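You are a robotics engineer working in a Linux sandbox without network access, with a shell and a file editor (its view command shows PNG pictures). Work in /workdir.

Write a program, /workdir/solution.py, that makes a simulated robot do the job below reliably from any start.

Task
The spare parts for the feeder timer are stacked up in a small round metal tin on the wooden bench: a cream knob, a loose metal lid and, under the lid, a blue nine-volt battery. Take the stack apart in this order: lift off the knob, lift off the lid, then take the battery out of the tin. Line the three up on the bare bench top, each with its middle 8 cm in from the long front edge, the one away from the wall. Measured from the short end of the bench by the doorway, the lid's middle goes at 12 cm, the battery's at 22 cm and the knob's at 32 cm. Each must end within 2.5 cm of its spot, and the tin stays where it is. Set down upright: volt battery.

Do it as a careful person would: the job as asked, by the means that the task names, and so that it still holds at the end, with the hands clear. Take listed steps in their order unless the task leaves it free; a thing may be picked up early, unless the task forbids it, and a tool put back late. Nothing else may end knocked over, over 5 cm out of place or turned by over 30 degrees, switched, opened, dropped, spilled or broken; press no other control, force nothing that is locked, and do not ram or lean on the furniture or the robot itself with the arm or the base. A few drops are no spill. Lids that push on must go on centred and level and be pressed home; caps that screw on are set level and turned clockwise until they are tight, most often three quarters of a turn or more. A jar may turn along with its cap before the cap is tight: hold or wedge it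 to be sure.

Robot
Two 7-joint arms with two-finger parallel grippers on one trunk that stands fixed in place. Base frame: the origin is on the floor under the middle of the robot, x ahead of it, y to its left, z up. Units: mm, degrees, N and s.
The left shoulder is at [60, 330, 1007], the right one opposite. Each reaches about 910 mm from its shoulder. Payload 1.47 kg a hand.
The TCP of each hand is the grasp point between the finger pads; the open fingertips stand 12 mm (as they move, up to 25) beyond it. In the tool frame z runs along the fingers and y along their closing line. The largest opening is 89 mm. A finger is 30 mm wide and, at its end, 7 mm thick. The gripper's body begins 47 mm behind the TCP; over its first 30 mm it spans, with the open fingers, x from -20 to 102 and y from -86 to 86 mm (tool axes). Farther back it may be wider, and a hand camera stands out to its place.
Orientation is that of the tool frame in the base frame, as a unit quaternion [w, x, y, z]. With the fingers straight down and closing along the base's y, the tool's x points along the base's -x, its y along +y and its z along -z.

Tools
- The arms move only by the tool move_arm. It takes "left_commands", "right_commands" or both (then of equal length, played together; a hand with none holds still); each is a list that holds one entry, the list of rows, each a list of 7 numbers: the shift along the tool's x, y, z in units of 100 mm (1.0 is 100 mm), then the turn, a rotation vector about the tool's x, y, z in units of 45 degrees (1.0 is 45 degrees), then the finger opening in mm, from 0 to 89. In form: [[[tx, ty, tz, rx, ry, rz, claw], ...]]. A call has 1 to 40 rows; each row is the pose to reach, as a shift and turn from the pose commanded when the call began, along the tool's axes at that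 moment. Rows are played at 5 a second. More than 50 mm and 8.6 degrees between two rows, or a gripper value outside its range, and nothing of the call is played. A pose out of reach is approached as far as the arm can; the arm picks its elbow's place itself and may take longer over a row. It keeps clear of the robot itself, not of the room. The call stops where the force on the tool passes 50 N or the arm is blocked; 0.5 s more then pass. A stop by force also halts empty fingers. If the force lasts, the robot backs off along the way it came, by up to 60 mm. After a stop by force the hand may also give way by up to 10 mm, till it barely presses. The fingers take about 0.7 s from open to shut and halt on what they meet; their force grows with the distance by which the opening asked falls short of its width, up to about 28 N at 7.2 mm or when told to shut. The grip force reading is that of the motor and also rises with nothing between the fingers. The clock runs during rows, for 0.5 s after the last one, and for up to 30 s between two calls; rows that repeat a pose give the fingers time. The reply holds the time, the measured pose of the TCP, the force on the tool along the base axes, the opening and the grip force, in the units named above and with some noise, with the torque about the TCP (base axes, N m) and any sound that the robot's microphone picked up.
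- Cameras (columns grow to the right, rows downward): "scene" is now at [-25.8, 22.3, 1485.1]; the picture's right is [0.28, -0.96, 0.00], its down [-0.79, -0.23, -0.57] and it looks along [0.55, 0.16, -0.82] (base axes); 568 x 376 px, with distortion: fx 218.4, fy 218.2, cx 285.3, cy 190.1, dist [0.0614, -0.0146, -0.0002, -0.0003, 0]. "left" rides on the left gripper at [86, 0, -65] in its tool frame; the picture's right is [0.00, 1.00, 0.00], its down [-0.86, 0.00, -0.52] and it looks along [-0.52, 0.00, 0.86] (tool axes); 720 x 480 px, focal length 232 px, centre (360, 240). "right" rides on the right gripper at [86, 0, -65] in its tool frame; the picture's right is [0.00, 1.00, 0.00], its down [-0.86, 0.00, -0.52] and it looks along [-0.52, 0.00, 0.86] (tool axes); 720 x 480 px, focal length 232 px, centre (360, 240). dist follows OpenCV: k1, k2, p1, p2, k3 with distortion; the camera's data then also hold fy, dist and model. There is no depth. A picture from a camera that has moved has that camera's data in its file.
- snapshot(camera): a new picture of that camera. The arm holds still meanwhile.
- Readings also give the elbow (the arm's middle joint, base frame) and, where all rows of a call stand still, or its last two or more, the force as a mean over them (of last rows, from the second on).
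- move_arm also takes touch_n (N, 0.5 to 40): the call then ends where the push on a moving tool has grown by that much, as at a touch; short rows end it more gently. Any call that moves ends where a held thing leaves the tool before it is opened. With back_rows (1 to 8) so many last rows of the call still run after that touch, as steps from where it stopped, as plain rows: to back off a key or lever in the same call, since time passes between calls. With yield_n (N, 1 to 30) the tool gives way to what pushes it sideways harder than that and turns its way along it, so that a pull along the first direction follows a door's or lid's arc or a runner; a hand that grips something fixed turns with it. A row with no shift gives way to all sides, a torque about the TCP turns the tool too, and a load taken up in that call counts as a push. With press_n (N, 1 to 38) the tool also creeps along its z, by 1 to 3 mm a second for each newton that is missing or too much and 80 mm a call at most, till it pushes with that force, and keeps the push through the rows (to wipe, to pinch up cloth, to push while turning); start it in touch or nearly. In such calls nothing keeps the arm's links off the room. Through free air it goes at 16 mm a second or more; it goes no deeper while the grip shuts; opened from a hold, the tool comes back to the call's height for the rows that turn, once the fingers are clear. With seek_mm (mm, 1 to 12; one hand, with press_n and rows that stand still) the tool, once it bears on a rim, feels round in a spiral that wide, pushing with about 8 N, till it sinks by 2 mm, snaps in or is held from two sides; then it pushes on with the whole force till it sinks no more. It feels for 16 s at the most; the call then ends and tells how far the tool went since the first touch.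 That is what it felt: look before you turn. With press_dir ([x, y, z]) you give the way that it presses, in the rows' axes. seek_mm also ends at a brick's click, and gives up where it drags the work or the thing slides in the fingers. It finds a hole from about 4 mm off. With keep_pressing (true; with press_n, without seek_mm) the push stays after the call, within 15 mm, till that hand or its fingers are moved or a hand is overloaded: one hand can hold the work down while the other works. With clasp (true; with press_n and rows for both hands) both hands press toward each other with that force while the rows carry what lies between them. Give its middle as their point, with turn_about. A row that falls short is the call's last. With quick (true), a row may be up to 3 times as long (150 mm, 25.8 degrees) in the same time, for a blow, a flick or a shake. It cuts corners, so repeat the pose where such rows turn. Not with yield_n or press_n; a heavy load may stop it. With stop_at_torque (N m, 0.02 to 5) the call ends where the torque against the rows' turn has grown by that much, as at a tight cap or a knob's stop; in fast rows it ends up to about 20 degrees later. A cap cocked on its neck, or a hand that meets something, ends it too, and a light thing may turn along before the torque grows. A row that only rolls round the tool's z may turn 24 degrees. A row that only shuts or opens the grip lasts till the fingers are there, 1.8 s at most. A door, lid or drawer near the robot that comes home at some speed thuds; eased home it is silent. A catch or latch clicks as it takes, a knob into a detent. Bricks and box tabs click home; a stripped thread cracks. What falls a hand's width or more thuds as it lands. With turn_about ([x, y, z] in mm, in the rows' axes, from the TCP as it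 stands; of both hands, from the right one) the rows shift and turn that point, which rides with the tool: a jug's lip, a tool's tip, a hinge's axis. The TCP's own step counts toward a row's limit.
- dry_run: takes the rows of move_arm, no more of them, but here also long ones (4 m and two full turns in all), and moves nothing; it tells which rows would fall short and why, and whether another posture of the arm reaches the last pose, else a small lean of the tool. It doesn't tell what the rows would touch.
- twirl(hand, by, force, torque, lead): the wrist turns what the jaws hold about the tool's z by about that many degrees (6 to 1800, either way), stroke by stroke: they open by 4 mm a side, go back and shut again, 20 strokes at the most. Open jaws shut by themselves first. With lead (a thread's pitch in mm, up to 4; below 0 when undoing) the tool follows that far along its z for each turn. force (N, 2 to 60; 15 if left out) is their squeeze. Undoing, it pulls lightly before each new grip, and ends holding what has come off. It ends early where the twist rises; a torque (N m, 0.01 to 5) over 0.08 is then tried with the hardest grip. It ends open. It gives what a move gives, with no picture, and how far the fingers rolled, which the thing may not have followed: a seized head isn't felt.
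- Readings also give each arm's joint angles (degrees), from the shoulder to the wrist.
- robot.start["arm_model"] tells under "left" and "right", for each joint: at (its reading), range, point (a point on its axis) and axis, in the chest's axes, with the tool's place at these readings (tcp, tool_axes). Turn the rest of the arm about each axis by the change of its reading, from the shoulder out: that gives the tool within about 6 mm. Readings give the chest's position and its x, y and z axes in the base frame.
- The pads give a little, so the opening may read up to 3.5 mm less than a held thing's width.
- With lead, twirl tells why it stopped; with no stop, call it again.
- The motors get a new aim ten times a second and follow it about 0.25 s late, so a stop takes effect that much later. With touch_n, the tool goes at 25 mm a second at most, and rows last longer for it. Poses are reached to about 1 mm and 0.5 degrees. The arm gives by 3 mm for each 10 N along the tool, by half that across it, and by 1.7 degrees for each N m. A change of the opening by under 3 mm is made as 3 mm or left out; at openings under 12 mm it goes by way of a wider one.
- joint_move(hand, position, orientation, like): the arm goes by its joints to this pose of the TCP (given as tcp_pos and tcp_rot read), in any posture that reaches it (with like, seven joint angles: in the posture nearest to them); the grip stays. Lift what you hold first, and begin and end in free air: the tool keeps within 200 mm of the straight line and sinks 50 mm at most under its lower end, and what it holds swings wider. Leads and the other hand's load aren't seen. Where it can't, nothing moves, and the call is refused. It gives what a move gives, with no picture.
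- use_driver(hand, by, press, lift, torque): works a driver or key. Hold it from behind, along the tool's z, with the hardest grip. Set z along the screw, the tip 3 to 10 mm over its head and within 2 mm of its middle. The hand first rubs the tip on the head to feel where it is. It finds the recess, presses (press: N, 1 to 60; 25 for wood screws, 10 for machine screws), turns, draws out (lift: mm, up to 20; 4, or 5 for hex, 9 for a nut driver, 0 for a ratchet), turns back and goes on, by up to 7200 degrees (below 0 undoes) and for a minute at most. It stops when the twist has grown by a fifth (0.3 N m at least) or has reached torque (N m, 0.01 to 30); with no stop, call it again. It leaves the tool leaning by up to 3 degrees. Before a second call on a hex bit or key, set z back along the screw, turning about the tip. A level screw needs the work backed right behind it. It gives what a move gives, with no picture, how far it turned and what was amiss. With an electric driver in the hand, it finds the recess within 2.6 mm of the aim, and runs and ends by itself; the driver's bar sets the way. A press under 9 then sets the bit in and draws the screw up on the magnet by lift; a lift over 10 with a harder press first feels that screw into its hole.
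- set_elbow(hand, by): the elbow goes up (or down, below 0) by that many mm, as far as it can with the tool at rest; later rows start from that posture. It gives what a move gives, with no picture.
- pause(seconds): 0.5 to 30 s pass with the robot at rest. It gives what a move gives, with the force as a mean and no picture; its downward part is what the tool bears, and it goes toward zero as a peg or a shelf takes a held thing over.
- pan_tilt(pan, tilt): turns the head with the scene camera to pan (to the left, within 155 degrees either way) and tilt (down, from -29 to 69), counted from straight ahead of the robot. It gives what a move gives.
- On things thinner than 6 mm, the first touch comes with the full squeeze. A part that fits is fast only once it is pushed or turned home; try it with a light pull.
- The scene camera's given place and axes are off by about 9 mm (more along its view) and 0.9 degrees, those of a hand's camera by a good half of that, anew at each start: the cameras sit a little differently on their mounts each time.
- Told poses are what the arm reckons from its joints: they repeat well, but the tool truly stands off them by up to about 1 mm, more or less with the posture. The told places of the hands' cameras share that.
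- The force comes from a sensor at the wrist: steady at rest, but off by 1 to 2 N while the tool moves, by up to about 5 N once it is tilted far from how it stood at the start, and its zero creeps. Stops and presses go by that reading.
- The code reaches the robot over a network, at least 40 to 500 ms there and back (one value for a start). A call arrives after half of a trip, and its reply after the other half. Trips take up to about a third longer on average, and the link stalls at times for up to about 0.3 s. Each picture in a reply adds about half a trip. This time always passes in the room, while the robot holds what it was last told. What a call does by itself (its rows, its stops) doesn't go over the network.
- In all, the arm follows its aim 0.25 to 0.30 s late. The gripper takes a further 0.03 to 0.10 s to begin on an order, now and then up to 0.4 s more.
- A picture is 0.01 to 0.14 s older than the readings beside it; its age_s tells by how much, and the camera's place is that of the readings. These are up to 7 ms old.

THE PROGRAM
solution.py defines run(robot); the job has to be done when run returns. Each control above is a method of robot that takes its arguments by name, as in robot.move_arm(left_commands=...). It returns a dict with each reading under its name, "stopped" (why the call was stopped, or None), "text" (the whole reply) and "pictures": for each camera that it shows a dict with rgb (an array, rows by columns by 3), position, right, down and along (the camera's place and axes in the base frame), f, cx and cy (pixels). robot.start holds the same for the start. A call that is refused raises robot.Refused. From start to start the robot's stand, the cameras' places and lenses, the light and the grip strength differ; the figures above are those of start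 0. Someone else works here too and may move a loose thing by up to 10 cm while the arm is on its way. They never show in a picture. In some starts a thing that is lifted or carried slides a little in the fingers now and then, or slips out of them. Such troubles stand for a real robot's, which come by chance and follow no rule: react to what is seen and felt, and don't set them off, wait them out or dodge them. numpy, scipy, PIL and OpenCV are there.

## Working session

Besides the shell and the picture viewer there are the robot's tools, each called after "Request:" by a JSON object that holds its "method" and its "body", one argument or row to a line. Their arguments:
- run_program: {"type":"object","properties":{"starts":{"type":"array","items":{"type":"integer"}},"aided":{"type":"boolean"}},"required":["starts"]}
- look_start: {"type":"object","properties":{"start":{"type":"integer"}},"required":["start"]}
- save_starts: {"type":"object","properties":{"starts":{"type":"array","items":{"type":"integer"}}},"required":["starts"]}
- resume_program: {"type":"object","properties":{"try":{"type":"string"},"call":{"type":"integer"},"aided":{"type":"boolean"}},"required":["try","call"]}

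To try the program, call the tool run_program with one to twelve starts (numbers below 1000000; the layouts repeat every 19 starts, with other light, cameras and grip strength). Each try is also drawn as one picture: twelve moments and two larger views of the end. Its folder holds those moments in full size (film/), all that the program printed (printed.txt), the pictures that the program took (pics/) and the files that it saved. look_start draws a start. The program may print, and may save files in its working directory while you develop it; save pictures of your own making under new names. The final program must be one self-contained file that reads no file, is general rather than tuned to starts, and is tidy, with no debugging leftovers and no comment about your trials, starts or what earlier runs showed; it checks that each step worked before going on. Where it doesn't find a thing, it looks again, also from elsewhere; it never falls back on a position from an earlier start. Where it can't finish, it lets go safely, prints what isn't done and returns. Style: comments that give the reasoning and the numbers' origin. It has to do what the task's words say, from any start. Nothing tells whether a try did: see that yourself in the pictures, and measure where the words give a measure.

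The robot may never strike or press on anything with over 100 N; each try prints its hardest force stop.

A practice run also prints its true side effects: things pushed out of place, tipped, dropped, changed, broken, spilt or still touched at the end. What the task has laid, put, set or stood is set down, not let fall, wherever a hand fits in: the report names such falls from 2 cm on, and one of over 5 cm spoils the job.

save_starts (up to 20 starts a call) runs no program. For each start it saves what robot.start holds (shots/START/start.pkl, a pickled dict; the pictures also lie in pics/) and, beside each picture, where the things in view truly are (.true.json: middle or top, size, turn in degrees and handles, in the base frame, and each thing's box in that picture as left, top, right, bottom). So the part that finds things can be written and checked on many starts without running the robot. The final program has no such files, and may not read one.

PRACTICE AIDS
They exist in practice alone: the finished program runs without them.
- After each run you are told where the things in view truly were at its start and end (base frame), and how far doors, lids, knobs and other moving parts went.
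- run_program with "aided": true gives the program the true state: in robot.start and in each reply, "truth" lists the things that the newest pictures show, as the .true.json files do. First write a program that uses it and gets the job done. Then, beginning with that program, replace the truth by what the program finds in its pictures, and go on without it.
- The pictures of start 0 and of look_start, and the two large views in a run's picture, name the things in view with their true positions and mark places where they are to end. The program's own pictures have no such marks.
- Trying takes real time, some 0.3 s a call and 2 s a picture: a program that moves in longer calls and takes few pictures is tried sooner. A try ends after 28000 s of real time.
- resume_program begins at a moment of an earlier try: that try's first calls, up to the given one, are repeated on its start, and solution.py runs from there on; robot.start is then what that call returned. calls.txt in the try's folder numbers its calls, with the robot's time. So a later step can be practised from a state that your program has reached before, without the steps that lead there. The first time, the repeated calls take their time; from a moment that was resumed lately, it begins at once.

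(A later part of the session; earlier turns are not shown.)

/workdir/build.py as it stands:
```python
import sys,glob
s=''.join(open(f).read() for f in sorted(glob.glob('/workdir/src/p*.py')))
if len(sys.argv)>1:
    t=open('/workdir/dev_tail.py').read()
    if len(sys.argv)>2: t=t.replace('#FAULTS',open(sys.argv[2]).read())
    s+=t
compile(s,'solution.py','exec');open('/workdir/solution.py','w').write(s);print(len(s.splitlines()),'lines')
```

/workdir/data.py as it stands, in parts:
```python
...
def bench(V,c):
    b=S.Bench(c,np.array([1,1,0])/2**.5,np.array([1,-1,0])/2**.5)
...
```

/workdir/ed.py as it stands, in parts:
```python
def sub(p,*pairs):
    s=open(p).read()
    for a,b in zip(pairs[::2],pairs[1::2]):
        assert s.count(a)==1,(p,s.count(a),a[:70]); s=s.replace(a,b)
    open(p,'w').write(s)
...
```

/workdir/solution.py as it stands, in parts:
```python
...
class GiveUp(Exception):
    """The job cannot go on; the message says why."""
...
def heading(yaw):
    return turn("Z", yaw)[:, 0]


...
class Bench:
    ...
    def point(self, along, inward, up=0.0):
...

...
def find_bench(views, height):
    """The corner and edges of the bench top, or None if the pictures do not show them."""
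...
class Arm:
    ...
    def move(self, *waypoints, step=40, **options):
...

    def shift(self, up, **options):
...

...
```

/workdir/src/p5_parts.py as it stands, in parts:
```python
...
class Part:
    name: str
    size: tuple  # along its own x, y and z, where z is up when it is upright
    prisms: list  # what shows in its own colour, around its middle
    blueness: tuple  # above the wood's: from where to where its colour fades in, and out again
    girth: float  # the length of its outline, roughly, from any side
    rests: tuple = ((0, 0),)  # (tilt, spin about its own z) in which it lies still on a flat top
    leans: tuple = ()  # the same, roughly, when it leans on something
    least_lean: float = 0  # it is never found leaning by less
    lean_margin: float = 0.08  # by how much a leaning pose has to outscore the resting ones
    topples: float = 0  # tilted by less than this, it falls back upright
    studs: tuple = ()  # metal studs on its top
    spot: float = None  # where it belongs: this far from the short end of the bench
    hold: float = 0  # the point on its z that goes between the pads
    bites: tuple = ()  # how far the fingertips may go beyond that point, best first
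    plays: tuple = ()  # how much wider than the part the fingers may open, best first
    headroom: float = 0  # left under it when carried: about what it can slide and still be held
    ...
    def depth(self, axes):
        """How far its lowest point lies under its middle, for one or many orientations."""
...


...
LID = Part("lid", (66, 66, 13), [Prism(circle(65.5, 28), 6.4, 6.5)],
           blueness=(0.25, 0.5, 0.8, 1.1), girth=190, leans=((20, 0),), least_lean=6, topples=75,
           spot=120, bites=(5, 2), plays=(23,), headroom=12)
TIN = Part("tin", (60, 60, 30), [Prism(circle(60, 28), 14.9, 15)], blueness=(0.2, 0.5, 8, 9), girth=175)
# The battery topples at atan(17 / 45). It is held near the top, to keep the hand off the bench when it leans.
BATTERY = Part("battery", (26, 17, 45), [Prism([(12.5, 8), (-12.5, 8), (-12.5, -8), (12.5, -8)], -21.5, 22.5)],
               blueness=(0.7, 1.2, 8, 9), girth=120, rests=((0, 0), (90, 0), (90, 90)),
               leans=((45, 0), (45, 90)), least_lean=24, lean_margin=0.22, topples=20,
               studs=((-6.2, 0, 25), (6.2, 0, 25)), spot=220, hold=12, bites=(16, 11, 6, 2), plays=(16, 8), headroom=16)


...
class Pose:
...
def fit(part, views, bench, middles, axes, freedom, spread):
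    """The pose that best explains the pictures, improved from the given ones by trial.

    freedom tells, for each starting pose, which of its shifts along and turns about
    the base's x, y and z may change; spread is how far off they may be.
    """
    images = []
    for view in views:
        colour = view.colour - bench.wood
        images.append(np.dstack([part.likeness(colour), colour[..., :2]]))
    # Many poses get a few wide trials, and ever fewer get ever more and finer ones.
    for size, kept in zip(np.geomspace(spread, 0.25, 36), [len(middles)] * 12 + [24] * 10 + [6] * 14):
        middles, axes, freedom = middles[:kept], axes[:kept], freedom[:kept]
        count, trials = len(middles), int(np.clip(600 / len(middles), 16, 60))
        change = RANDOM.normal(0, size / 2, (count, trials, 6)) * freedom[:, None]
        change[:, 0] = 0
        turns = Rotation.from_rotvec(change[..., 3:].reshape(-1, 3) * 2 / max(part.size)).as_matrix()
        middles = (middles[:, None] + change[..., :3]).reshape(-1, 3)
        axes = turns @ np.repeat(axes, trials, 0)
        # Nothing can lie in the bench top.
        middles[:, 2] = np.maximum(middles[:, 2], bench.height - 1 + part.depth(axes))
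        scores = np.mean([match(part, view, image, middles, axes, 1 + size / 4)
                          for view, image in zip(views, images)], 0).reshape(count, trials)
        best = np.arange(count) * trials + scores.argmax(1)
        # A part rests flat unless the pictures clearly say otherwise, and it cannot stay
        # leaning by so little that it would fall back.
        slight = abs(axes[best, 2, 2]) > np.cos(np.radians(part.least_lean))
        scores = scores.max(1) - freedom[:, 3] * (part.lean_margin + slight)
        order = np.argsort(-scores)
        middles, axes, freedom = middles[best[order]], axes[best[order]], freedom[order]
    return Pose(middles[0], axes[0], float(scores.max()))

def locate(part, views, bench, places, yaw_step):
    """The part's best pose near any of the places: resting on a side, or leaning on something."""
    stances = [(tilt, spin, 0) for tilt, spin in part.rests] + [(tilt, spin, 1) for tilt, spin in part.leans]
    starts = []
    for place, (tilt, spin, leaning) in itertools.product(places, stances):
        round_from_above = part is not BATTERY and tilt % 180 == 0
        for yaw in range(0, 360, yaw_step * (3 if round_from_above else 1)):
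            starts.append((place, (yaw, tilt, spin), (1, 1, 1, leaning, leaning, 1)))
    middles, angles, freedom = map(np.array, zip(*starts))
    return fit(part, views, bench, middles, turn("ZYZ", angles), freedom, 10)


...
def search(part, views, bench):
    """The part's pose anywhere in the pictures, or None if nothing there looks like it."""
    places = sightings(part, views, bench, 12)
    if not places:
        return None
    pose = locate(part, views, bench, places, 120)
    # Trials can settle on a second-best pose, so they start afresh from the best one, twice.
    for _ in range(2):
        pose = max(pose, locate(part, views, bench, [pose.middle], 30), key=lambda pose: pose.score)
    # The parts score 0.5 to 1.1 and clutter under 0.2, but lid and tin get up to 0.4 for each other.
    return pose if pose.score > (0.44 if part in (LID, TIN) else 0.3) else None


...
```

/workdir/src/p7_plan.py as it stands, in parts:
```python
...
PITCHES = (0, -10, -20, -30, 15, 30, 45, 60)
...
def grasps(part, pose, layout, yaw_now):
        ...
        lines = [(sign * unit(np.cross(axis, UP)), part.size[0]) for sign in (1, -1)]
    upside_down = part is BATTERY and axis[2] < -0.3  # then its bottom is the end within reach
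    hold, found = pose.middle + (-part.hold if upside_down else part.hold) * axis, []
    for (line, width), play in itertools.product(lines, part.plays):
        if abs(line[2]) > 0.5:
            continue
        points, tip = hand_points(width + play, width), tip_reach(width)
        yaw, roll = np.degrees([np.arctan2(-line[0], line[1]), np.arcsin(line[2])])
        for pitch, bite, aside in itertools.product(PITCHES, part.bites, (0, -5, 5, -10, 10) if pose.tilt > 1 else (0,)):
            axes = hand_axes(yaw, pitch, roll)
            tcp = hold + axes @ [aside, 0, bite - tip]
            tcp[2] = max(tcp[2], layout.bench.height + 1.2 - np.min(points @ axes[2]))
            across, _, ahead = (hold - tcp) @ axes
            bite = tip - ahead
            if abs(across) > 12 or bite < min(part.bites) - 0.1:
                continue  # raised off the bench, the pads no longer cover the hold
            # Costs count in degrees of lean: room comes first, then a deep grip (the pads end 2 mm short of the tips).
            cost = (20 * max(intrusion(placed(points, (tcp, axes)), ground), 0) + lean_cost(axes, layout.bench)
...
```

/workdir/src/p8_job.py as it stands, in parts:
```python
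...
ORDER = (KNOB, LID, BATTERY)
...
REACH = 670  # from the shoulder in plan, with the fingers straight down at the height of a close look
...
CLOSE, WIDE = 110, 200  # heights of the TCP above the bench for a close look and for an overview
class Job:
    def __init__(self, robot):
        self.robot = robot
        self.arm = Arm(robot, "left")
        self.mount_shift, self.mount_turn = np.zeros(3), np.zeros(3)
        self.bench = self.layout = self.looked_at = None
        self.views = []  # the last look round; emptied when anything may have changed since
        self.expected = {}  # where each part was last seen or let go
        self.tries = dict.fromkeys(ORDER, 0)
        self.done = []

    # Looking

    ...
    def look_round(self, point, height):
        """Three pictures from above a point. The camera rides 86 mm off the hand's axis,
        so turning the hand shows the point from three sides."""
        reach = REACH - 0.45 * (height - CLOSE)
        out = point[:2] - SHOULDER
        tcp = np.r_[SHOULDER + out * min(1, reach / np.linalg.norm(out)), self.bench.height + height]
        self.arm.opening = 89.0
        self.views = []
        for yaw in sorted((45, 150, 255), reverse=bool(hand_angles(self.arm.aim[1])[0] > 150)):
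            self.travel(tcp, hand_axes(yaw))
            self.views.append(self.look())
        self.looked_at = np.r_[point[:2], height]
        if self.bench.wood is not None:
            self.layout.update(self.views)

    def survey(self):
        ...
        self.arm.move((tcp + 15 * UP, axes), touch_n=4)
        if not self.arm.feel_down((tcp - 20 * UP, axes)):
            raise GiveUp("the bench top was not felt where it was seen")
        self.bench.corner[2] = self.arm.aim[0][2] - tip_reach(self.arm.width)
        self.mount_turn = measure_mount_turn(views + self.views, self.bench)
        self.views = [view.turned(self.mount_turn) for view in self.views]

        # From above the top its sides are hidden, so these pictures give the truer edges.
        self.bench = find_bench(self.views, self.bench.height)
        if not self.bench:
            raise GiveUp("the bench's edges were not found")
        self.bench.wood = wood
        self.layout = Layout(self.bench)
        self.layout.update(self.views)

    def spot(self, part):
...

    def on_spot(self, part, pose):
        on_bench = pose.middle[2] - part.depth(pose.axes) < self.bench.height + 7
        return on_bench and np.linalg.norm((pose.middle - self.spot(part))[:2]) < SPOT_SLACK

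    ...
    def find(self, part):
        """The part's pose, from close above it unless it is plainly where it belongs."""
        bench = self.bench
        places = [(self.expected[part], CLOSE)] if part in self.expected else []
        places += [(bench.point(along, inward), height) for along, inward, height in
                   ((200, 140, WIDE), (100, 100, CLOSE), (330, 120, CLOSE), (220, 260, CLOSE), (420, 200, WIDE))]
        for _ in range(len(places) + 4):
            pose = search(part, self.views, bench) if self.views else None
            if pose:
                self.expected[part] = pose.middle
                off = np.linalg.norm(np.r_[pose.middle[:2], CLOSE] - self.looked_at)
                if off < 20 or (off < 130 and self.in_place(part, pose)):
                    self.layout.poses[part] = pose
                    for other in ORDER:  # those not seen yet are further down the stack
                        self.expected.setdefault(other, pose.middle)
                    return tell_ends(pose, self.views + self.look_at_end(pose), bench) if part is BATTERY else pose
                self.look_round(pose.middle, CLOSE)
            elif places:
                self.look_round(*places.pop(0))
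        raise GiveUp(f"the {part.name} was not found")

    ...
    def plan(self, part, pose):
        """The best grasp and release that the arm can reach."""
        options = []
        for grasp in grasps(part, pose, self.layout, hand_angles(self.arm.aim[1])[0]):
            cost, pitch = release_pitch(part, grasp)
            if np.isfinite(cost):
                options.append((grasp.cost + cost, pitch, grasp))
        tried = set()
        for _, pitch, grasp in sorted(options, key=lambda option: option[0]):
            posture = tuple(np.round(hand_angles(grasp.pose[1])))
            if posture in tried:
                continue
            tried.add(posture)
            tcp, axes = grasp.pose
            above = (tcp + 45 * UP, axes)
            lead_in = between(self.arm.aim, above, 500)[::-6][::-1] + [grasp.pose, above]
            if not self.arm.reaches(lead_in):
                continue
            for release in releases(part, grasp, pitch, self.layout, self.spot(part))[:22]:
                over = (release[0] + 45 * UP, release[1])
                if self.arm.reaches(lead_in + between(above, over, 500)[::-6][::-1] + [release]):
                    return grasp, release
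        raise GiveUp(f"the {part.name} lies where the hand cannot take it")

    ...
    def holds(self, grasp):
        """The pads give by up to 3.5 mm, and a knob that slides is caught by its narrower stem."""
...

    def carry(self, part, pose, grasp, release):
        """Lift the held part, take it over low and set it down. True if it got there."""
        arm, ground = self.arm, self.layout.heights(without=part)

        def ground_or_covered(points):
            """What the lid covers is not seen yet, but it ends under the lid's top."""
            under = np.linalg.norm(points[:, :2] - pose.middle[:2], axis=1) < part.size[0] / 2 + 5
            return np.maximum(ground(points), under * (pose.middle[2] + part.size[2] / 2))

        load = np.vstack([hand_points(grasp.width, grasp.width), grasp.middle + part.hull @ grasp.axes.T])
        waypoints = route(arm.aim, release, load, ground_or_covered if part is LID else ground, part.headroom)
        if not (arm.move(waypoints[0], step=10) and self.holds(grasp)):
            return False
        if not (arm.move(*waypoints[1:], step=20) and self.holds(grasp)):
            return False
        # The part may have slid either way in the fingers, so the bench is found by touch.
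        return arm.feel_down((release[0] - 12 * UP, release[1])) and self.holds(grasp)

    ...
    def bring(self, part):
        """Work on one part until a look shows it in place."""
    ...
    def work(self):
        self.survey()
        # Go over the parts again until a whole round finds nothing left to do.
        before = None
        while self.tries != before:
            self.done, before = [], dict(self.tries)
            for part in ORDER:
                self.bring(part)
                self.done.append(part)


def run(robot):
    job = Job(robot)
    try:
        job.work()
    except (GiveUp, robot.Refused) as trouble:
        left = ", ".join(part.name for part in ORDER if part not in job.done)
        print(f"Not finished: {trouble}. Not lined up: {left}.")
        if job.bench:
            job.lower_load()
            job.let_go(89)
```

```bash
cd /workdir && cat rep.py; ls runs | tail -20; grep -vE ' (mv|dry) ' runs/018_start42/trace.txt | cut -c1-260 | grep -v snap
```

```text
import sys,glob,re
for d in sorted(glob.glob('/workdir/runs/%s_*'%sys.argv[1])):
    print('==',d.split('/')[-1],open(d+'/printed.txt').read().strip()[-300:])
    for l in open(d+'/trace.txt'):
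        if re.match(sys.argv[2] if len(sys.argv)>2 else r'find |plan|recheck',l): print('  ',re.sub(r'array|np.float64| cpu.*|\(|\)|\'','',l.strip())[:170])
011_start18
012_start17
013_start19
014_start15
015_start17
016_start23
017_start34
017_start35
017_start36
017_start37
017_start38
017_start39
017_start40
017_start41
018_start42
018_start43
018_start44
018_start45
018_start46
018_start47
measure_mount_shift [-4.9  3.1  0.4] cpu 0.3
find_bench (array([350.,   0., 880.]), np.float64(45.0)) cpu 0.1
measure_mount_turn [-0.2  0.2 -0.2] cpu 1.2
find_bench (array([358.5,   0. , 881.3]), np.float64(45.0)) cpu 0.1
search knob [657.3  21.8 944.4] tilt 0 score 0.89 err [-0.7  0.8  5.4] true tilt 0 cpu 2.9
search knob [657.9  22.6 941.5] tilt 0 score 1.02 err [-0.1  1.6  2.5] true tilt 0 cpu 3.1
find knob [657.9  22.6 941.5] tilt 0 score 1.02 err [-0.1  1.6  2.5] true tilt 0 cpu 6.1
search lid [658.1  22.8 926.7] tilt 0 score 0.84 err [0.1 1.8 1.7] true tilt 0 cpu 1.7
plan ('cost 62', array([657.9,  22.6, 960.3]), array([255.,   0.,   0.]), 'mid', array([-0. ,  0. , 18.8]), 'to', array([641.3, 169.7, 907.6]), array([255.,   0.,   0.])) cpu 0.1
recheck [ 1.6 -0.1  0. ] score 0.70
still_there True cpu 0.1
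take True cpu 0.1
carry False cpu 0.0
search knob [739.7 104.  893.3] tilt 111 score 0.76 err [-0.3  2.   4.3] true tilt 111 cpu 3.1
search knob [740.3 104.1 893.2] tilt 111 score 0.86 err [0.3 2.1 4.2] true tilt 111 cpu 3.0
find knob [740.3 104.1 893.2] tilt 111 score 0.86 err [0.3 2.1 4.2] true tilt 111 cpu 6.2
search lid [658.1  22.6 926.8] tilt 0 score 0.59 err [0.1 1.6 1.8] true tilt 0 cpu 1.6
plan ('cost 20', array([740.7, 104.7, 913.5]), array([233.3,  15. ,   0. ]), 'mid', array([-6. ,  0. , 19.5]), 'to', array([641.9, 170.2, 911.1]), array([225.,  15.,   0.])) cpu 0.1
recheck [1.6 1.  0. ] score 1.01
still_there True cpu 0.1
take True cpu 0.1
carry True cpu 0.0
search knob [647.1 172.8 892.3] tilt 111 score 0.90 err [0.1 0.8 3.3] true tilt 111 cpu 3.5
find knob [647.1 172.8 892.3] tilt 111 score 0.90 err [0.1 0.8 3.3] true tilt 111 cpu 3.6
search lid [658.4  23.2 926.7] tilt 0 score 0.54 err [0.4 2.2 1.7] true tilt 0 cpu 2.2
plan ('cost 1', array([648.1, 178.3, 913.3]), array([80.2,  0. ,  0. ]), 'mid', array([ 5.6, -0. , 21. ]), 'to', array([645.3, 173.7, 911.7]), array([45.,  0.,  0.])) cpu 0.1
recheck [-0.3  1.1  0. ] score 0.57
still_there True cpu 0.1
take True cpu 0.1
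carry True cpu 0.0
search knob [641.6 170.9 892.5] tilt 111 score 0.84 err [0.6 0.9 3.5] true tilt 111 cpu 3.3
find knob [641.6 170.9 892.5] tilt 111 score 0.84 err [0.6 0.9 3.5] true tilt 111 cpu 3.4
search lid [657.9  23.4 927. ] tilt 0 score 0.54 err [-0.1  2.4  2. ] true tilt 0 cpu 1.9
plan ('cost 43', array([633.1, 163.5, 911.8]), array([ 40.8, -20. ,   0. ]), 'mid', array([-4. ,  0. , 21.9]), 'to', array([646.3, 188.3, 905.6]), array([75., 70.,  0.])) cpu 0.1
recheck [-2.4 -0.7  0. ] score 0.50
still_there True cpu 0.1
take True cpu 0.1
carry True cpu 0.0
search knob [640.4 165.7 891.2] tilt 0 score 1.09 err [0.4 0.7 4.2] true tilt 0 cpu 3.5
find knob [640.4 165.7 891.2] tilt 0 score 1.09 err [0.4 0.7 4.2] true tilt 0 cpu 3.6
search lid [658.2  23.6 926.7] tilt 0 score 0.54 err [0.2 2.6 1.7] true tilt 0 cpu 2.0
search lid [658.3  22.2 926.8] tilt 0 score 0.85 err [0.3 1.2 1.8] true tilt 0 cpu 1.8
find lid [658.3  22.2 926.8] tilt 0 score 0.85 err [0.3 1.2 1.8] true tilt 0 cpu 3.8
plan ('cost 10', array([658.3,  22.2, 941.4]), array([45.,  0.,  0.]), 'mid', array([ 0. ,  0. , 14.6]), 'to', array([499.9,  28.3, 902.4]), array([45.,  0.,  0.])) cpu 0.1
recheck [-0.1  0.2  0. ] score 0.86
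still_there True cpu 0.1
take True cpu 0.1
carry False cpu 0.0
search lid [525.8  65.1 888.6] tilt 0 score 0.88 err [0.8 0.1 2.6] true tilt 180 cpu 1.8
search lid [525.7  65.8 888.4] tilt 0 score 0.90 err [0.7 0.8 2.4] true tilt 180 cpu 1.7
find lid [525.7  65.8 888.4] tilt 0 score 0.90 err [0.7 0.8 2.4] true tilt 180 cpu 3.7
plan ('cost 10', array([525.7,  65.8, 903. ]), array([45.,  0.,  0.]), 'mid', array([ 0. ,  0. , 14.6]), 'to', array([499.9,  28.3, 902.4]), array([45.,  0.,  0.])) cpu 0.1
recheck [-0.8 -0.1  0. ] score 0.88
still_there True cpu 0.1
take True cpu 0.1
carry True cpu 0.0
search lid [499.9  28.6 888.2] tilt 0 score 0.87 err [0.9 1.6 2.2] true tilt 180 cpu 1.7
find lid [499.9  28.6 888.2] tilt 0 score 0.87 err [0.9 1.6 2.2] true tilt 180 cpu 1.8
search battery [662.3  20.7 902.8] tilt 0 score 0.37 err [ 4.3 -0.3 -3.2] true tilt 0 cpu 1.9
search battery [657.9  22.8 910.1] tilt 0 score 0.79 err [-0.1  1.8  4.1] true tilt 0 cpu 2.0
find battery [657.9  22.8 910.1] tilt 0 score 0.79 err [-0.1  1.8  4.1] true tilt 0 cpu 4.0
search tin [658.1  21.8 897.4] tilt 0 score 0.77 err [0.1 0.8 2.4] true tilt 0 cpu 1.1
plan ('cost 1', array([657.9,  22.8, 931.1]), array([48.4,  0. ,  0. ]), 'mid', array([ 0.,  0., 21.]), 'to', array([570.6,  99. , 924.8]), array([45.,  0.,  0.])) cpu 0.2
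recheck [-1.1 -0.9  0. ] score 0.43
still_there True cpu 0.1
take True cpu 0.1
carry False cpu 0.0
search battery [635.6  30.  909.2] tilt 0 score 0.90 err [0.6 2.  3.2] true tilt 0 cpu 1.8
search battery [635.4  29.8 908.4] tilt 0 score 0.85 err [0.4 1.8 2.4] true tilt 0 cpu 1.9
find battery [635.4  29.8 908.4] tilt 0 score 0.85 err [0.4 1.8 2.4] true tilt 0 cpu 3.9
search tin [645.3  31.3 897.1] tilt 0 score 0.75 err [0.3 0.3 2.1] true tilt 0 cpu 1.1
plan ('cost 14', array([635.4,  29.8, 939.4]), array([85.1,  0. ,  0. ]), 'mid', array([ 0.,  0., 31.]), 'to', array([570.6,  99. , 934.8]), array([75.,  0.,  0.])) cpu 0.1
recheck [-0.3 -0.1  0. ] score 0.50
still_there True cpu 0.0
take True cpu 0.1
carry True cpu 0.0
search battery [571.3  98.  903.9] tilt 0 score 0.86 err [0.3 0.  1.9] true tilt 0 cpu 2.4
find battery [571.3  98.  903.9] tilt 0 score 0.86 err [0.3 0.  1.9] true tilt 0 cpu 2.5
search knob [639.2 165.  890.9] tilt 0 score 1.01 err [-0.8  0.   3.9] true tilt 0 cpu 4.1
find knob [639.2 165.  890.9] tilt 0 score 1.01 err [-0.8  0.   3.9] true tilt 0 cpu 4.1
search lid [500.7  29.  888.4] tilt 0 score 0.73 err [1.7 2.  2.4] true tilt 180 cpu 2.3
find lid [500.7  29.  888.4] tilt 0 score 0.73 err [1.7 2.  2.4] true tilt 180 cpu 2.3
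search battery [571.3  98.  903.9] tilt 0 score 0.86 err [0.3 0.  1.9] true tilt 0 cpu 2.6
find battery [571.3  98.  903.9] tilt 0 score 0.86 err [0.3 0.  1.9] true tilt 0 cpu 2.6
```

```bash
cd /workdir && grep -n -A14 "plan ('cost 1', array(\[657.9" runs/018_start42/trace.txt | cut -c1-230; cat ed.py
```

```text
215:plan ('cost 1', array([657.9,  22.8, 931.1]), array([48.4,  0. ,  0. ]), 'mid', array([ 0.,  0., 21.]), 'to', array([570.6,  99. , 924.8]), array([45.,  0.,  0.])) cpu 0.2
216-  167 mv 2  [658.3, 23.4, 975.2] [48.7 -0.   0.1] w 24.8 0.1 Fz 0.0 t 301.1 []
217-  168 snap ([640.0, 165.0, 887.0], 76.0, 0) ([499.0, 27.0, 886.0], 53.0, 180) ([658.0, 21.0, 906.0], 45.0, 0) ([658.0, 21.0, 895.0], 45.0, 0)
218-recheck [-1.1 -0.9  0. ] score 0.43
219-still_there True cpu 0.1
220-  169 mv 9 3 [657.9, 23.6, 931.2] [48.7 -0.   0.1] w 24.8 0.0 Fz 0.0 t 303.9 []
221-  170 mv 3  [657.8, 23.2, 931.4] [48.7  0.   0. ] w 17.2 28.2 Fz 0.0 t 305.4 []
222-take True cpu 0.1
223-  171 mv 5  [657.5, 22.9, 973.0] [48.5 -0.   0.1] w 16.8 27.2 Fz -0.3 t 307.2 []
224-  172 mv 5  [616.7, 58.9, 960.1] [47.  -0.1 -0.2] w 0.0 22.5 Fz 0.0 t 308.9 ['stopped in row 5 (left hand): the held thing left the tool; the commanded pose is now the measured one']
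225-  173 mv 7  [592.2, 80.1, 940.3] [46.2  0.  -0.1] w 26.7 0.1 Fz 0.1 t 311.1 []
226-  174 mv 3  [592.3, 80.0, 940.5] [46.2  0.  -0.1] w 0.0 22.5 Fz 0.0 t 312.8 []
227-carry False cpu 0.0
228-  175 mv 3  [592.3, 80.0, 940.5] [46.2  0.  -0.1] w 24.8 0.1 Fz -0.1 t 314.5 []
229-  176 mv 3  [592.5, 79.9, 991.9] [46.2  0.  -0.1] w 24.8 0.1 Fz -0.3 t 315.8 []
def sub(p,*pairs):
    s=open(p).read()
    for a,b in zip(pairs[::2],pairs[1::2]):
        assert s.count(a)==1,(p,s.count(a),a[:70]); s=s.replace(a,b)
    open(p,'w').write(s)
def span(p,start,end,new):
    s=open(p).read();a=s.index(start);b=s.index(end,a) if end else len(s);open(p,'w').write(s[:a]+new+s[b:])
```

```bash
cd /workdir && rm -rf src_v2 && cp -r src src_v2 && python - <<'EOF'
from ed import *
sub('src/p8_job.py',
'''        self.done = []

    # Looking''','''        self.undone = set(ORDER)

    # Looking''',
'''        reach = REACH - 0.45 * (height - CLOSE)
''','''        reach = REACH - 0.45 * (height - CLOSE)  # the higher the hand, the less far out it gets
''',
'''        self.bench = find_bench(self.views, self.bench.height)
        if not self.bench:
            raise GiveUp("the bench's edges were not found")
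        self.bench.wood = wood
''','''        self.bench = find_bench(self.views, self.bench.height) or self.bench
        self.bench.wood = wood
''',
'''        if not (arm.move(waypoints[0], step=10) and self.holds(grasp)):
            return False
        if not (arm.move(*waypoints[1:], step=20) and self.holds(grasp)):
            return False
''','''        # At under 50 mm a second, a part that slips neither tumbles far nor takes the tin along.
        for leg in (waypoints[:1], waypoints[1:]):
            if not (arm.move(*leg, step=10) and self.holds(grasp)):
                return False
''',
'''            self.done, before = [], dict(self.tries)
            for part in ORDER:
                self.bring(part)
                self.done.append(part)
''','''            before = dict(self.tries)
            for part in ORDER:
                self.undone.add(part)
                self.bring(part)
                self.undone.remove(part)
''',
'''if part not in job.done)''','''if part in job.undone)''',
'''        places += [(bench.point(along, inward), height) for along, inward, height in
''','''        # Failing that: an overview, closer looks along the row and behind it, and further down the bench.
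        places += [(bench.point(along, inward), height) for along, inward, height in
''',
'''                off = np.linalg.norm(np.r_[pose.middle[:2], CLOSE] - self.looked_at)
''','''                # A grasp needs the 2 mm of a look from right above; a check can do with one from the next spot.
                off = np.linalg.norm(np.r_[pose.middle[:2], CLOSE] - self.looked_at)
''',
'''        on_bench = pose.middle[2] - part.depth(pose.axes) < self.bench.height + 7
''','''        # Heights are seen to about 4 mm; a part that lies on another is 13 mm or more up.
        on_bench = pose.middle[2] - part.depth(pose.axes) < self.bench.height + 7
''',
'''        tried = set()
''','''        # A pose 45 mm above each end stands for the lift; dry runs take long rows, so every sixth will do.
        tried = set()
''')
sub('src/p5_parts.py',
'''improved from the given ones by trial.''','''improved from the given ones by random nudges.''',
'''    freedom tells, for each starting pose, which''','''    freedom tells, for each given pose, which''',
'''    # Many poses get a few wide trials, and ever fewer get ever more and finer ones.''',
'''    # Many poses get a few wide nudges, and ever fewer get ever more and finer ones.''',
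'''        count, trials = len(middles)''','''        count, nudges = len(middles)''',
'''(count, trials, 6)''','''(count, nudges, 6)''',
'''np.repeat(axes, trials, 0)''','''np.repeat(axes, nudges, 0)''',
'''.reshape(count, trials)''','''.reshape(count, nudges)''',
'''np.arange(count) * trials +''','''np.arange(count) * nudges +''',
'''    starts = []
''','''    seeds = []
''',
'''            starts.append(''','''            seeds.append(''',
'''zip(*starts))''','''zip(*seeds))''',
'''    # Trials can settle on a second-best pose, so they start afresh from the best one, twice.''',
'''    # A fit can settle on a second-best pose, so it begins afresh at the best place, twice.''',
'''    # The parts score 0.5 to 1.1 and clutter under 0.2, but lid and tin get up to 0.4 for each other.''',
'''    # A full match is worth about 1 and a half-hidden part 0.5. Other things of the colour stay
    # under 0.2, but lid and tin, two metal discs of nearly one size, get up to 0.4 for each other.''',
'''    least_lean: float = 0  # it is never found leaning by less''',
'''    least_lean: float = 0  # it cannot stay leaning by less''',
'''# The battery topples at atan(17 / 45). It is held near the top, to keep the hand off the bench when it leans.
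''','''# The battery topples at atan(17 / 45). It is held near the top, to keep the hand off the bench when it leans.
# Its blue mirror image in the tin's wall flatters a leaning pose, hence the wide margin.
''',
'''               studs=((-6.2, 0, 25), (6.2, 0, 25)), spot=220, hold=12, bites=(16, 11, 6, 2), plays=(16, 8), headroom=16)''',
'''               studs=((-6.2, 0, 25), (6.2, 0, 25)), spot=220, hold=12, bites=(16, 11, 6, 2), plays=(16, 8),
               headroom=16)''')
sub('src/p7_plan.py',
'''        for pitch, bite, aside in itertools.product(PITCHES, part.bites, (0, -5, 5, -10, 10) if pose.tilt > 1 else (0,)):
''','''        asides = (0, -5, 5, -10, 10) if pose.tilt > 1 else (0,)  # along the pads, which are 30 mm wide
        for pitch, bite, aside in itertools.product(PITCHES, part.bites, asides):
''')
EOF
python build.py && awk 'length>120{print FILENAME": "FNR": "length}' solution.py; python -m pyflakes solution.py 2>&1 | head
cat > faults2.py <<'EOF'
# the first pose of each part is believed to lie elsewhere, as if the part had been moved since the look
_transfer = Job.transfer; _DONE = {}
def _moved(self, part, pose):
    if part not in _DONE:
        _DONE[part] = 1
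        rng = np.random.default_rng(int(abs(self.mount_shift.sum()) * 1e4) + len(part.name))
        d = rng.uniform(12, 100) * heading(rng.uniform(100, 300)); _EV.append('off%.0f' % np.linalg.norm(d))
        pose = Pose(pose.middle + d, pose.axes, pose.score)
        self.layout.poses[part] = pose; self.expected[part] = pose.middle
    return _transfer(self, part, pose)
Job.transfer = _moved
EOF
cat > faults3.py <<'EOF'
# give up with the lid in the hand, half way
_carry = Job.carry
def _quit(self, part, pose, grasp, release):
    if part is not LID: return _carry(self, part, pose, grasp, release)
    self.arm.shift(25, step=10); self.arm.move((np.r_[release[0][:2], self.arm.aim[0][2]], self.arm.aim[1]), step=10)
    raise GiveUp('test')
Job.carry = _quit
EOF
python build.py dev faults2.py
```

```text
1160 lines
python3.13: No module named pyflakes
1229 lines
```

Request:
{"method": "run_program", "body": {
  "starts": [48,49,50],
  "aided": true
}}

```text
start 48: the program ran to its end; ended at 284 s after 147 calls; force stops 0; side effects: none; picture: runs/019_start48/film.png
truly, at the start (base frame, mm): cream guitar knob middle [587.0, 21.0, 939.0], turned 45.0 degrees; archery bench top [1075.0, 339.0, 880.0], turned 45.0 degrees; split shot tin lid middle [587.0, 21.0, 925.0], turned 45.0 degrees; split shot tin middle [587.0, 21.0, 895.0], turned 45.0 degrees; grain scale tare button middle [464.0, -120.0, 902.0], slid to -0.0 (shut 0.0, open 3.0); grain scale power button middle [516.0, -68.0, 902.0], slid to -0.0 (shut 0.0, open 3.0); grain scale middle [523.0, -127.0, 889.0], turned -135.0 degrees; feeder run time dial middle [623.0, -192.0, 915.0], turned to 0.0 degrees (shut 0.0, open 180.0); feeder spinner plate middle [700.0, -219.0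, 997.0], turned to 0.0 degrees (shut 0.0, open 360.0); game feeder timer test button middle [678.0, -141.0, 910.0], slid to -0.0 (shut 0.0, open 3.0); game feeder timer middle [700.0, -219.0, 930.0], turned -135.0 degrees; red memory card middle [678.0, 175.0, 881.0], turned -125.0 degrees
truly, at the end (base frame, mm): cream guitar knob middle [569.0, 169.0, 887.0], turned 44.0 degrees; archery bench top [1075.0, 339.0, 880.0], turned 45.0 degrees; split shot tin lid middle [427.0, 29.0, 886.0], turned 45.0 degrees; blue nine volt battery middle [497.0, 99.0, 902.0], turned 45.0 degrees; split shot tin middle [587.0, 21.0, 895.0], turned 45.0 degrees; grain scale power button middle [516.0, -68.0, 902.0], slid to -0.0 (shut 0.0, open 3.0); red memory card middle [678.0, 175.0, 881.0], turned -125.0 degrees; grain scale tare button middle [464.0, -120.0, 902.0], slid to -0.0 (shut 0.0, open 3.0); grain scale middle [523.0, -127.0, 889.0], turned -135.0 degrees; card viewer erase button middle [753.0, 88.0, 908.0], slid to -0.0 (shut 0.0, open 3.0); blue memory card middle [730.0, 213.0, 881.0], turned -145.0 degrees; card viewer next button middle [785.0, 120.0, 908.0], slid to -0.0 (shut 0.0, open 3.0); game feeder timer test button middle [678.0, -141.0, 910.0], slid to -0.0 (shut 0.0, open 3.0); card viewer middle [806.0, 99.0, 898.0], turned -135.0 degrees; feeder run time dial middle [623.0, -192.0, 915.0], turned to 0.0 degrees (shut 0.0, open 180.0); card viewer power button middle [817.0, 152.0, 908.0], slid to -0.0 (shut 0.0, open 3.0)
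truly, parts that move: grain scale tare button slides from 0 (shut) to 3 (open) mm: -0 at the start, -0 to -0 on the way, -0 at the end; grain scale power button slides from 0 (shut) to 3 (open) mm: -0 at the start, -0 to -0 on the way, -0 at the end; feeder run time dial turns from 0 (shut) to 180 (open) degrees: 0 at the start, 0 to 0 on the way, 0 at the end; feeder spinner plate turns from 0 (shut) to 360 (open) degrees: 0 at the start, 0 to 0 on the way, 0 at the end; game feeder timer test button slides from 0 (shut) to 3 (open) mm: -0 at the start, -0 to -0 on the way, -0 at the end; fan light switch turns from 0 (shut) to 50 (open) degrees: -0 at the start, -0 to -0 on the way, -0 at the end; fan wall switch turns from 0 (shut) to 50 (open) degrees: 50 at the start, 50 to 50 on the way, 50 at the end; card viewer erase button slides from 0 (shut) to 3 (open) mm: -0 at the start, -0 to -0 on the way, -0 at the end
off71 K moved miss K off32 L moved miss L off94 B moved miss B

start 49: the program ran to its end; ended at 339 s after 178 calls; force stops 0; side effects: none; picture: runs/019_start49/film.png
truly, at the start (base frame, mm): cream guitar knob middle [622.0, -14.0, 939.0], turned 45.0 degrees; archery bench top [1110.0, 304.0, 880.0], turned 45.0 degrees; split shot tin lid middle [622.0, -14.0, 925.0], turned 45.0 degrees; blue nine volt battery middle [622.0, -14.0, 906.0], turned 45.0 degrees; split shot tin middle [622.0, -14.0, 895.0], turned 45.0 degrees; grain scale tare button middle [499.0, -156.0, 902.0], slid to -0.0 (shut 0.0, open 3.0); grain scale power button middle [552.0, -103.0, 902.0], slid to -0.0 (shut 0.0, open 3.0); grain scale middle [559.0, -163.0, 889.0], turned -135.0 degrees; feeder run time dial middle [659.0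, -228.0, 915.0], turned to 0.0 degrees (shut 0.0, open 180.0); feeder spinner plate middle [735.0, -255.0, 997.0], turned to 0.0 degrees (shut 0.0, open 360.0); game feeder timer test button middle [713.0, -176.0, 910.0], slid to -0.0 (shut 0.0, open 3.0); game feeder timer middle [735.0, -255.0, 930.0], turned -135.0 degrees; red memory card middle [713.0, 139.0, 881.0], turned -125.0 degrees
truly, at the end (base frame, mm): cream guitar knob middle [605.0, 134.0, 887.0], turned 31.0 degrees; split shot tin lid middle [463.0, -8.0, 886.0], turned 48.0 degrees; blue nine volt battery middle [534.0, 62.0, 902.0], turned 45.0 degrees; split shot tin middle [622.0, -14.0, 895.0], turned 45.0 degrees; grain scale power button middle [552.0, -103.0, 902.0], slid to -0.0 (shut 0.0, open 3.0); red memory card middle [713.0, 139.0, 881.0], turned -125.0 degrees; grain scale tare button middle [499.0, -156.0, 902.0], slid to -0.0 (shut 0.0, open 3.0); grain scale middle [559.0, -163.0, 889.0], turned -135.0 degrees; blue memory card middle [766.0, 178.0, 881.0], turned -145.0 degrees; game feeder timer test button middle [713.0, -176.0, 910.0], slid to -0.0 (shut 0.0, open 3.0); card viewer middle [841.0, 63.0, 898.0], turned -135.0 degrees; feeder run time dial middle [659.0, -228.0, 915.0], turned to 0.0 degrees (shut 0.0, open 180.0); feeder spinner plate middle [735.0, -255.0, 997.0], turned to 0.0 degrees (shut 0.0, open 360.0); game feeder timer middle [735.0, -255.0, 930.0], turned -135.0 degrees; box call paddle middle [882.0, 330.0, 919.0], turned to 0.0 degrees (shut 0.0, open 46.0)
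truly, parts that move: grain scale tare button slides from 0 (shut) to 3 (open) mm: -0 at the start, -0 to -0 on the way, -0 at the end; grain scale power button slides from 0 (shut) to 3 (open) mm: -0 at the start, -0 to -0 on the way, -0 at the end; feeder run time dial turns from 0 (shut) to 180 (open) degrees: 0 at the start, 0 to 0 on the way, 0 at the end; feeder spinner plate turns from 0 (shut) to 360 (open) degrees: 0 at the start, 0 to 0 on the way, 0 at the end; game feeder timer test button slides from 0 (shut) to 3 (open) mm: -0 at the start, -0 to -0 on the way, -0 at the end; card viewer erase button slides from 0 (shut) to 3 (open) mm: -0 at the start, -0 to -0 on the way, -0 at the end; card viewer next button slides from 0 (shut) to 3 (open) mm: -0 at the start, -0 to -0 on the way, -0 at the end; card viewer power button slides from 0 (shut) to 3 (open) mm: -0 at the start, -0 to -0 on the way, -0 at the end
off51 K moved miss K off85 L moved miss L off83 B moved miss B slipout@152 lost B

start 50: the program ran to its end; ended at 324 s after 147 calls; force stops 0; side effects: none; picture: runs/019_start50/film.png
truly, at the start (base frame, mm): cream guitar knob middle [658.0, 21.0, 939.0], turned 45.0 degrees; archery bench top [1146.0, 339.0, 880.0], turned 45.0 degrees; split shot tin lid middle [658.0, 21.0, 925.0], turned 45.0 degrees; split shot tin middle [658.0, 21.0, 895.0], turned 45.0 degrees; grain scale tare button middle [535.0, -120.0, 902.0], slid to -0.0 (shut 0.0, open 3.0); grain scale power button middle [587.0, -68.0, 902.0], slid to -0.0 (shut 0.0, open 3.0); grain scale middle [594.0, -127.0, 889.0], turned -135.0 degrees; feeder run time dial middle [694.0, -192.0, 915.0], turned to 0.0 degrees (shut 0.0, open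 180.0); feeder spinner plate middle [771.0, -219.0, 997.0], turned to 0.0 degrees (shut 0.0, open 360.0)
truly, at the end (base frame, mm): cream guitar knob middle [640.0, 170.0, 887.0], turned 45.0 degrees; split shot tin lid middle [498.0, 30.0, 886.0], turned 45.0 degrees; blue nine volt battery middle [569.0, 100.0, 902.0], turned 45.0 degrees; split shot tin middle [658.0, 21.0, 895.0], turned 45.0 degrees; grain scale power button middle [587.0, -68.0, 902.0], slid to -0.0 (shut 0.0, open 3.0); red memory card middle [749.0, 175.0, 881.0], turned -125.0 degrees; grain scale tare button middle [535.0, -120.0, 902.0], slid to -0.0 (shut 0.0, open 3.0); grain scale middle [594.0, -127.0, 889.0], turned -135.0 degrees; card viewer erase button middle [824.0, 88.0, 908.0], slid to -0.0 (shut 0.0, open 3.0); blue memory card middle [801.0, 213.0, 881.0], turned -145.0 degrees; game feeder timer test button middle [749.0, -141.0, 910.0], slid to -0.0 (shut 0.0, open 3.0); card viewer middle [877.0, 99.0, 898.0], turned -135.0 degrees; feeder run time dial middle [694.0, -192.0, 915.0], turned to 0.0 degrees (shut 0.0, open 180.0); feeder spinner plate middle [771.0, -219.0, 997.0], turned to 0.0 degrees (shut 0.0, open 360.0); game feeder timer middle [771.0, -219.0, 930.0], turned -135.0 degrees; box call paddle middle [917.0, 365.0, 919.0], turned to 0.0 degrees (shut 0.0, open 46.0)
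truly, parts that move: grain scale tare button slides from 0 (shut) to 3 (open) mm: -0 at the start, -0 to -0 on the way, -0 at the end; grain scale power button slides from 0 (shut) to 3 (open) mm: -0 at the start, -0 to -0 on the way, -0 at the end; feeder run time dial turns from 0 (shut) to 180 (open) degrees: 0 at the start, 0 to 0 on the way, 0 at the end; feeder spinner plate turns from 0 (shut) to 360 (open) degrees: 0 at the start, 0 to 0 on the way, 0 at the end; game feeder timer test button slides from 0 (shut) to 3 (open) mm: -0 at the start, -0 to -0 on the way, -0 at the end; card viewer erase button slides from 0 (shut) to 3 (open) mm: -0 at the start, -0 to -0 on the way, -0 at the end; card viewer next button slides from 0 (shut) to 3 (open) mm: -0 at the start, -0 to -0 on the way, -0 at the end; card viewer power button slides from 0 (shut) to 3 (open) mm: -0 at the start, -0 to -0 on the way, -0 at the end
off31 K moved miss K off70 L moved miss L off53 B moved miss B
```

```bash
cd /workdir && python build.py dev faults3.py
```

```text
1225 lines
```

Request:
{"method": "run_program", "body": {
  "starts": [51],
  "aided": true
}}

```text
start 51: the program ran to its end; ended at 120 s after 63 calls; force stops 0; side effects: none; picture: runs/020_start51/film.png
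truly, at the start (base frame, mm): cream guitar knob middle [552.0, -14.0, 939.0], turned 45.0 degrees; archery bench top [1040.0, 304.0, 880.0], turned 45.0 degrees; split shot tin lid middle [552.0, -14.0, 925.0], turned 45.0 degrees; split shot tin middle [552.0, -14.0, 895.0], turned 45.0 degrees; grain scale tare button middle [428.0, -156.0, 902.0], slid to -0.0 (shut 0.0, open 3.0); grain scale power button middle [481.0, -103.0, 902.0], slid to -0.0 (shut 0.0, open 3.0); grain scale middle [488.0, -163.0, 889.0], turned -135.0 degrees; feeder run time dial middle [588.0, -228.0, 915.0], turned to 0.0 degrees (shut 0.0, open 180.0); feeder spinner plate middle [665.0, -255.0, 997.0], turned to 0.0 degrees (shut 0.0, open 360.0); game feeder timer test button middle [643.0, -176.0, 910.0], slid to -0.0 (shut 0.0, open 3.0); red memory card middle [642.0, 139.0, 881.0], turned -125.0 degrees; game feeder timer middle [665.0, -255.0, 930.0], turned -135.0 degrees
truly, at the end (base frame, mm): cream guitar knob middle [534.0, 134.0, 887.0], turned 45.0 degrees; archery bench top [1040.0, 304.0, 880.0], turned 45.0 degrees; split shot tin lid middle [392.0, -5.0, 886.0], turned 46.0 degrees; blue nine volt battery middle [552.0, -14.0, 906.0], turned 45.0 degrees; split shot tin middle [552.0, -14.0, 895.0], turned 45.0 degrees; grain scale power button middle [481.0, -103.0, 902.0], slid to -0.0 (shut 0.0, open 3.0); grain scale tare button middle [428.0, -156.0, 902.0], slid to -0.0 (shut 0.0, open 3.0); grain scale middle [488.0, -163.0, 889.0], turned -135.0 degrees; feeder run time dial middle [588.0, -228.0, 915.0], turned to 0.0 degrees (shut 0.0, open 180.0); red memory card middle [642.0, 139.0, 881.0], turned -125.0 degrees; game feeder timer test button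 middle [643.0, -176.0, 910.0], slid to -0.0 (shut 0.0, open 3.0); card viewer erase button middle [718.0, 53.0, 908.0], slid to -0.0 (shut 0.0, open 3.0); feeder spinner plate middle [665.0, -255.0, 997.0], turned to 0.0 degrees (shut 0.0, open 360.0); blue memory card middle [695.0, 178.0, 881.0], turned -145.0 degrees; fan light switch middle [574.0, -605.0, 1195.0], turned to -0.0 degrees (shut 0.0, open 50.0); game feeder timer middle [665.0, -255.0, 930.0], turned -135.0 degrees
truly, parts that move: grain scale tare button slides from 0 (shut) to 3 (open) mm: -0 at the start, -0 to -0 on the way, -0 at the end; grain scale power button slides from 0 (shut) to 3 (open) mm: -0 at the start, -0 to -0 on the way, -0 at the end; feeder run time dial turns from 0 (shut) to 180 (open) degrees: 0 at the start, 0 to 0 on the way, 0 at the end; feeder spinner plate turns from 0 (shut) to 360 (open) degrees: 0 at the start, 0 to 0 on the way, 0 at the end; game feeder timer test button slides from 0 (shut) to 3 (open) mm: -0 at the start, -0 to -0 on the way, -0 at the end; card viewer erase button slides from 0 (shut) to 3 (open) mm: -0 at the start, -0 to -0 on the way, -0 at the end; card viewer next button slides from 0 (shut) to 3 (open) mm: -0 at the start, -0 to -0 on the way, -0 at the end; card viewer power button slides from 0 (shut) to 3 (open) mm: -0 at the start, -0 to -0 on the way, -0 at the end
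Not finished: test. Not lined up: lid, battery.
K L
```

```bash
cd /workdir && python build.py && python - <<'EOF'
import ast,re,collections
s=open('solution.py').read(); t=ast.parse(s)
words=collections.Counter(re.findall(r'[A-Za-z_]\w*',re.sub(r'#.*','',s)))
names=set()
for n in ast.walk(t):
    if isinstance(n,(ast.FunctionDef,ast.ClassDef)): names.add(n.name)
    if isinstance(n,ast.Name) and isinstance(n.ctx,ast.Store): names.add(n.id)
    if isinstance(n,ast.Attribute) and isinstance(n.ctx,ast.Store): names.add(n.attr)
    if isinstance(n,ast.alias): names.add(n.asname or n.name)
    if isinstance(n,ast.arg): names.add(n.arg)
print('used once:',[n for n in names if words[n]<2])
for f in ast.walk(t):
    if isinstance(f,ast.FunctionDef):
        st={n.id for n in ast.walk(f) if isinstance(n,ast.Name) and isinstance(n.ctx,ast.Store)}|{a.arg for a in f.args.args}
        ld={n.id for n in ast.walk(f) if isinstance(n,ast.Name) and isinstance(n.ctx,ast.Load)}
        if st-ld-{'_','self'}: print(f.name,st-ld-{'_','self'})
EOF
grep -nEi 'truth|open\(|pickle|trial|earlier|debug|start [0-9]|\bruns?\b|print\(' solution.py; md5sum solution.py
```

```text
1160 lines
used once: ['run']
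331:    Its outline runs counter-clockwise. One of more than four corners stands for a
447:    It gains where its outline runs between its colour and another, and where any of
654:        """Run one row for each pose. True if nothing stopped the hand on the way."""
1040:        # A pose 45 mm above each end stands for the lift; dry runs take long rows, so every sixth will do.
1151:def run(robot):
1157:        print(f"Not finished: {trouble}. Not lined up: {left}.")
383e73a074227255a2e9a84a0ff507fd  solution.py
```

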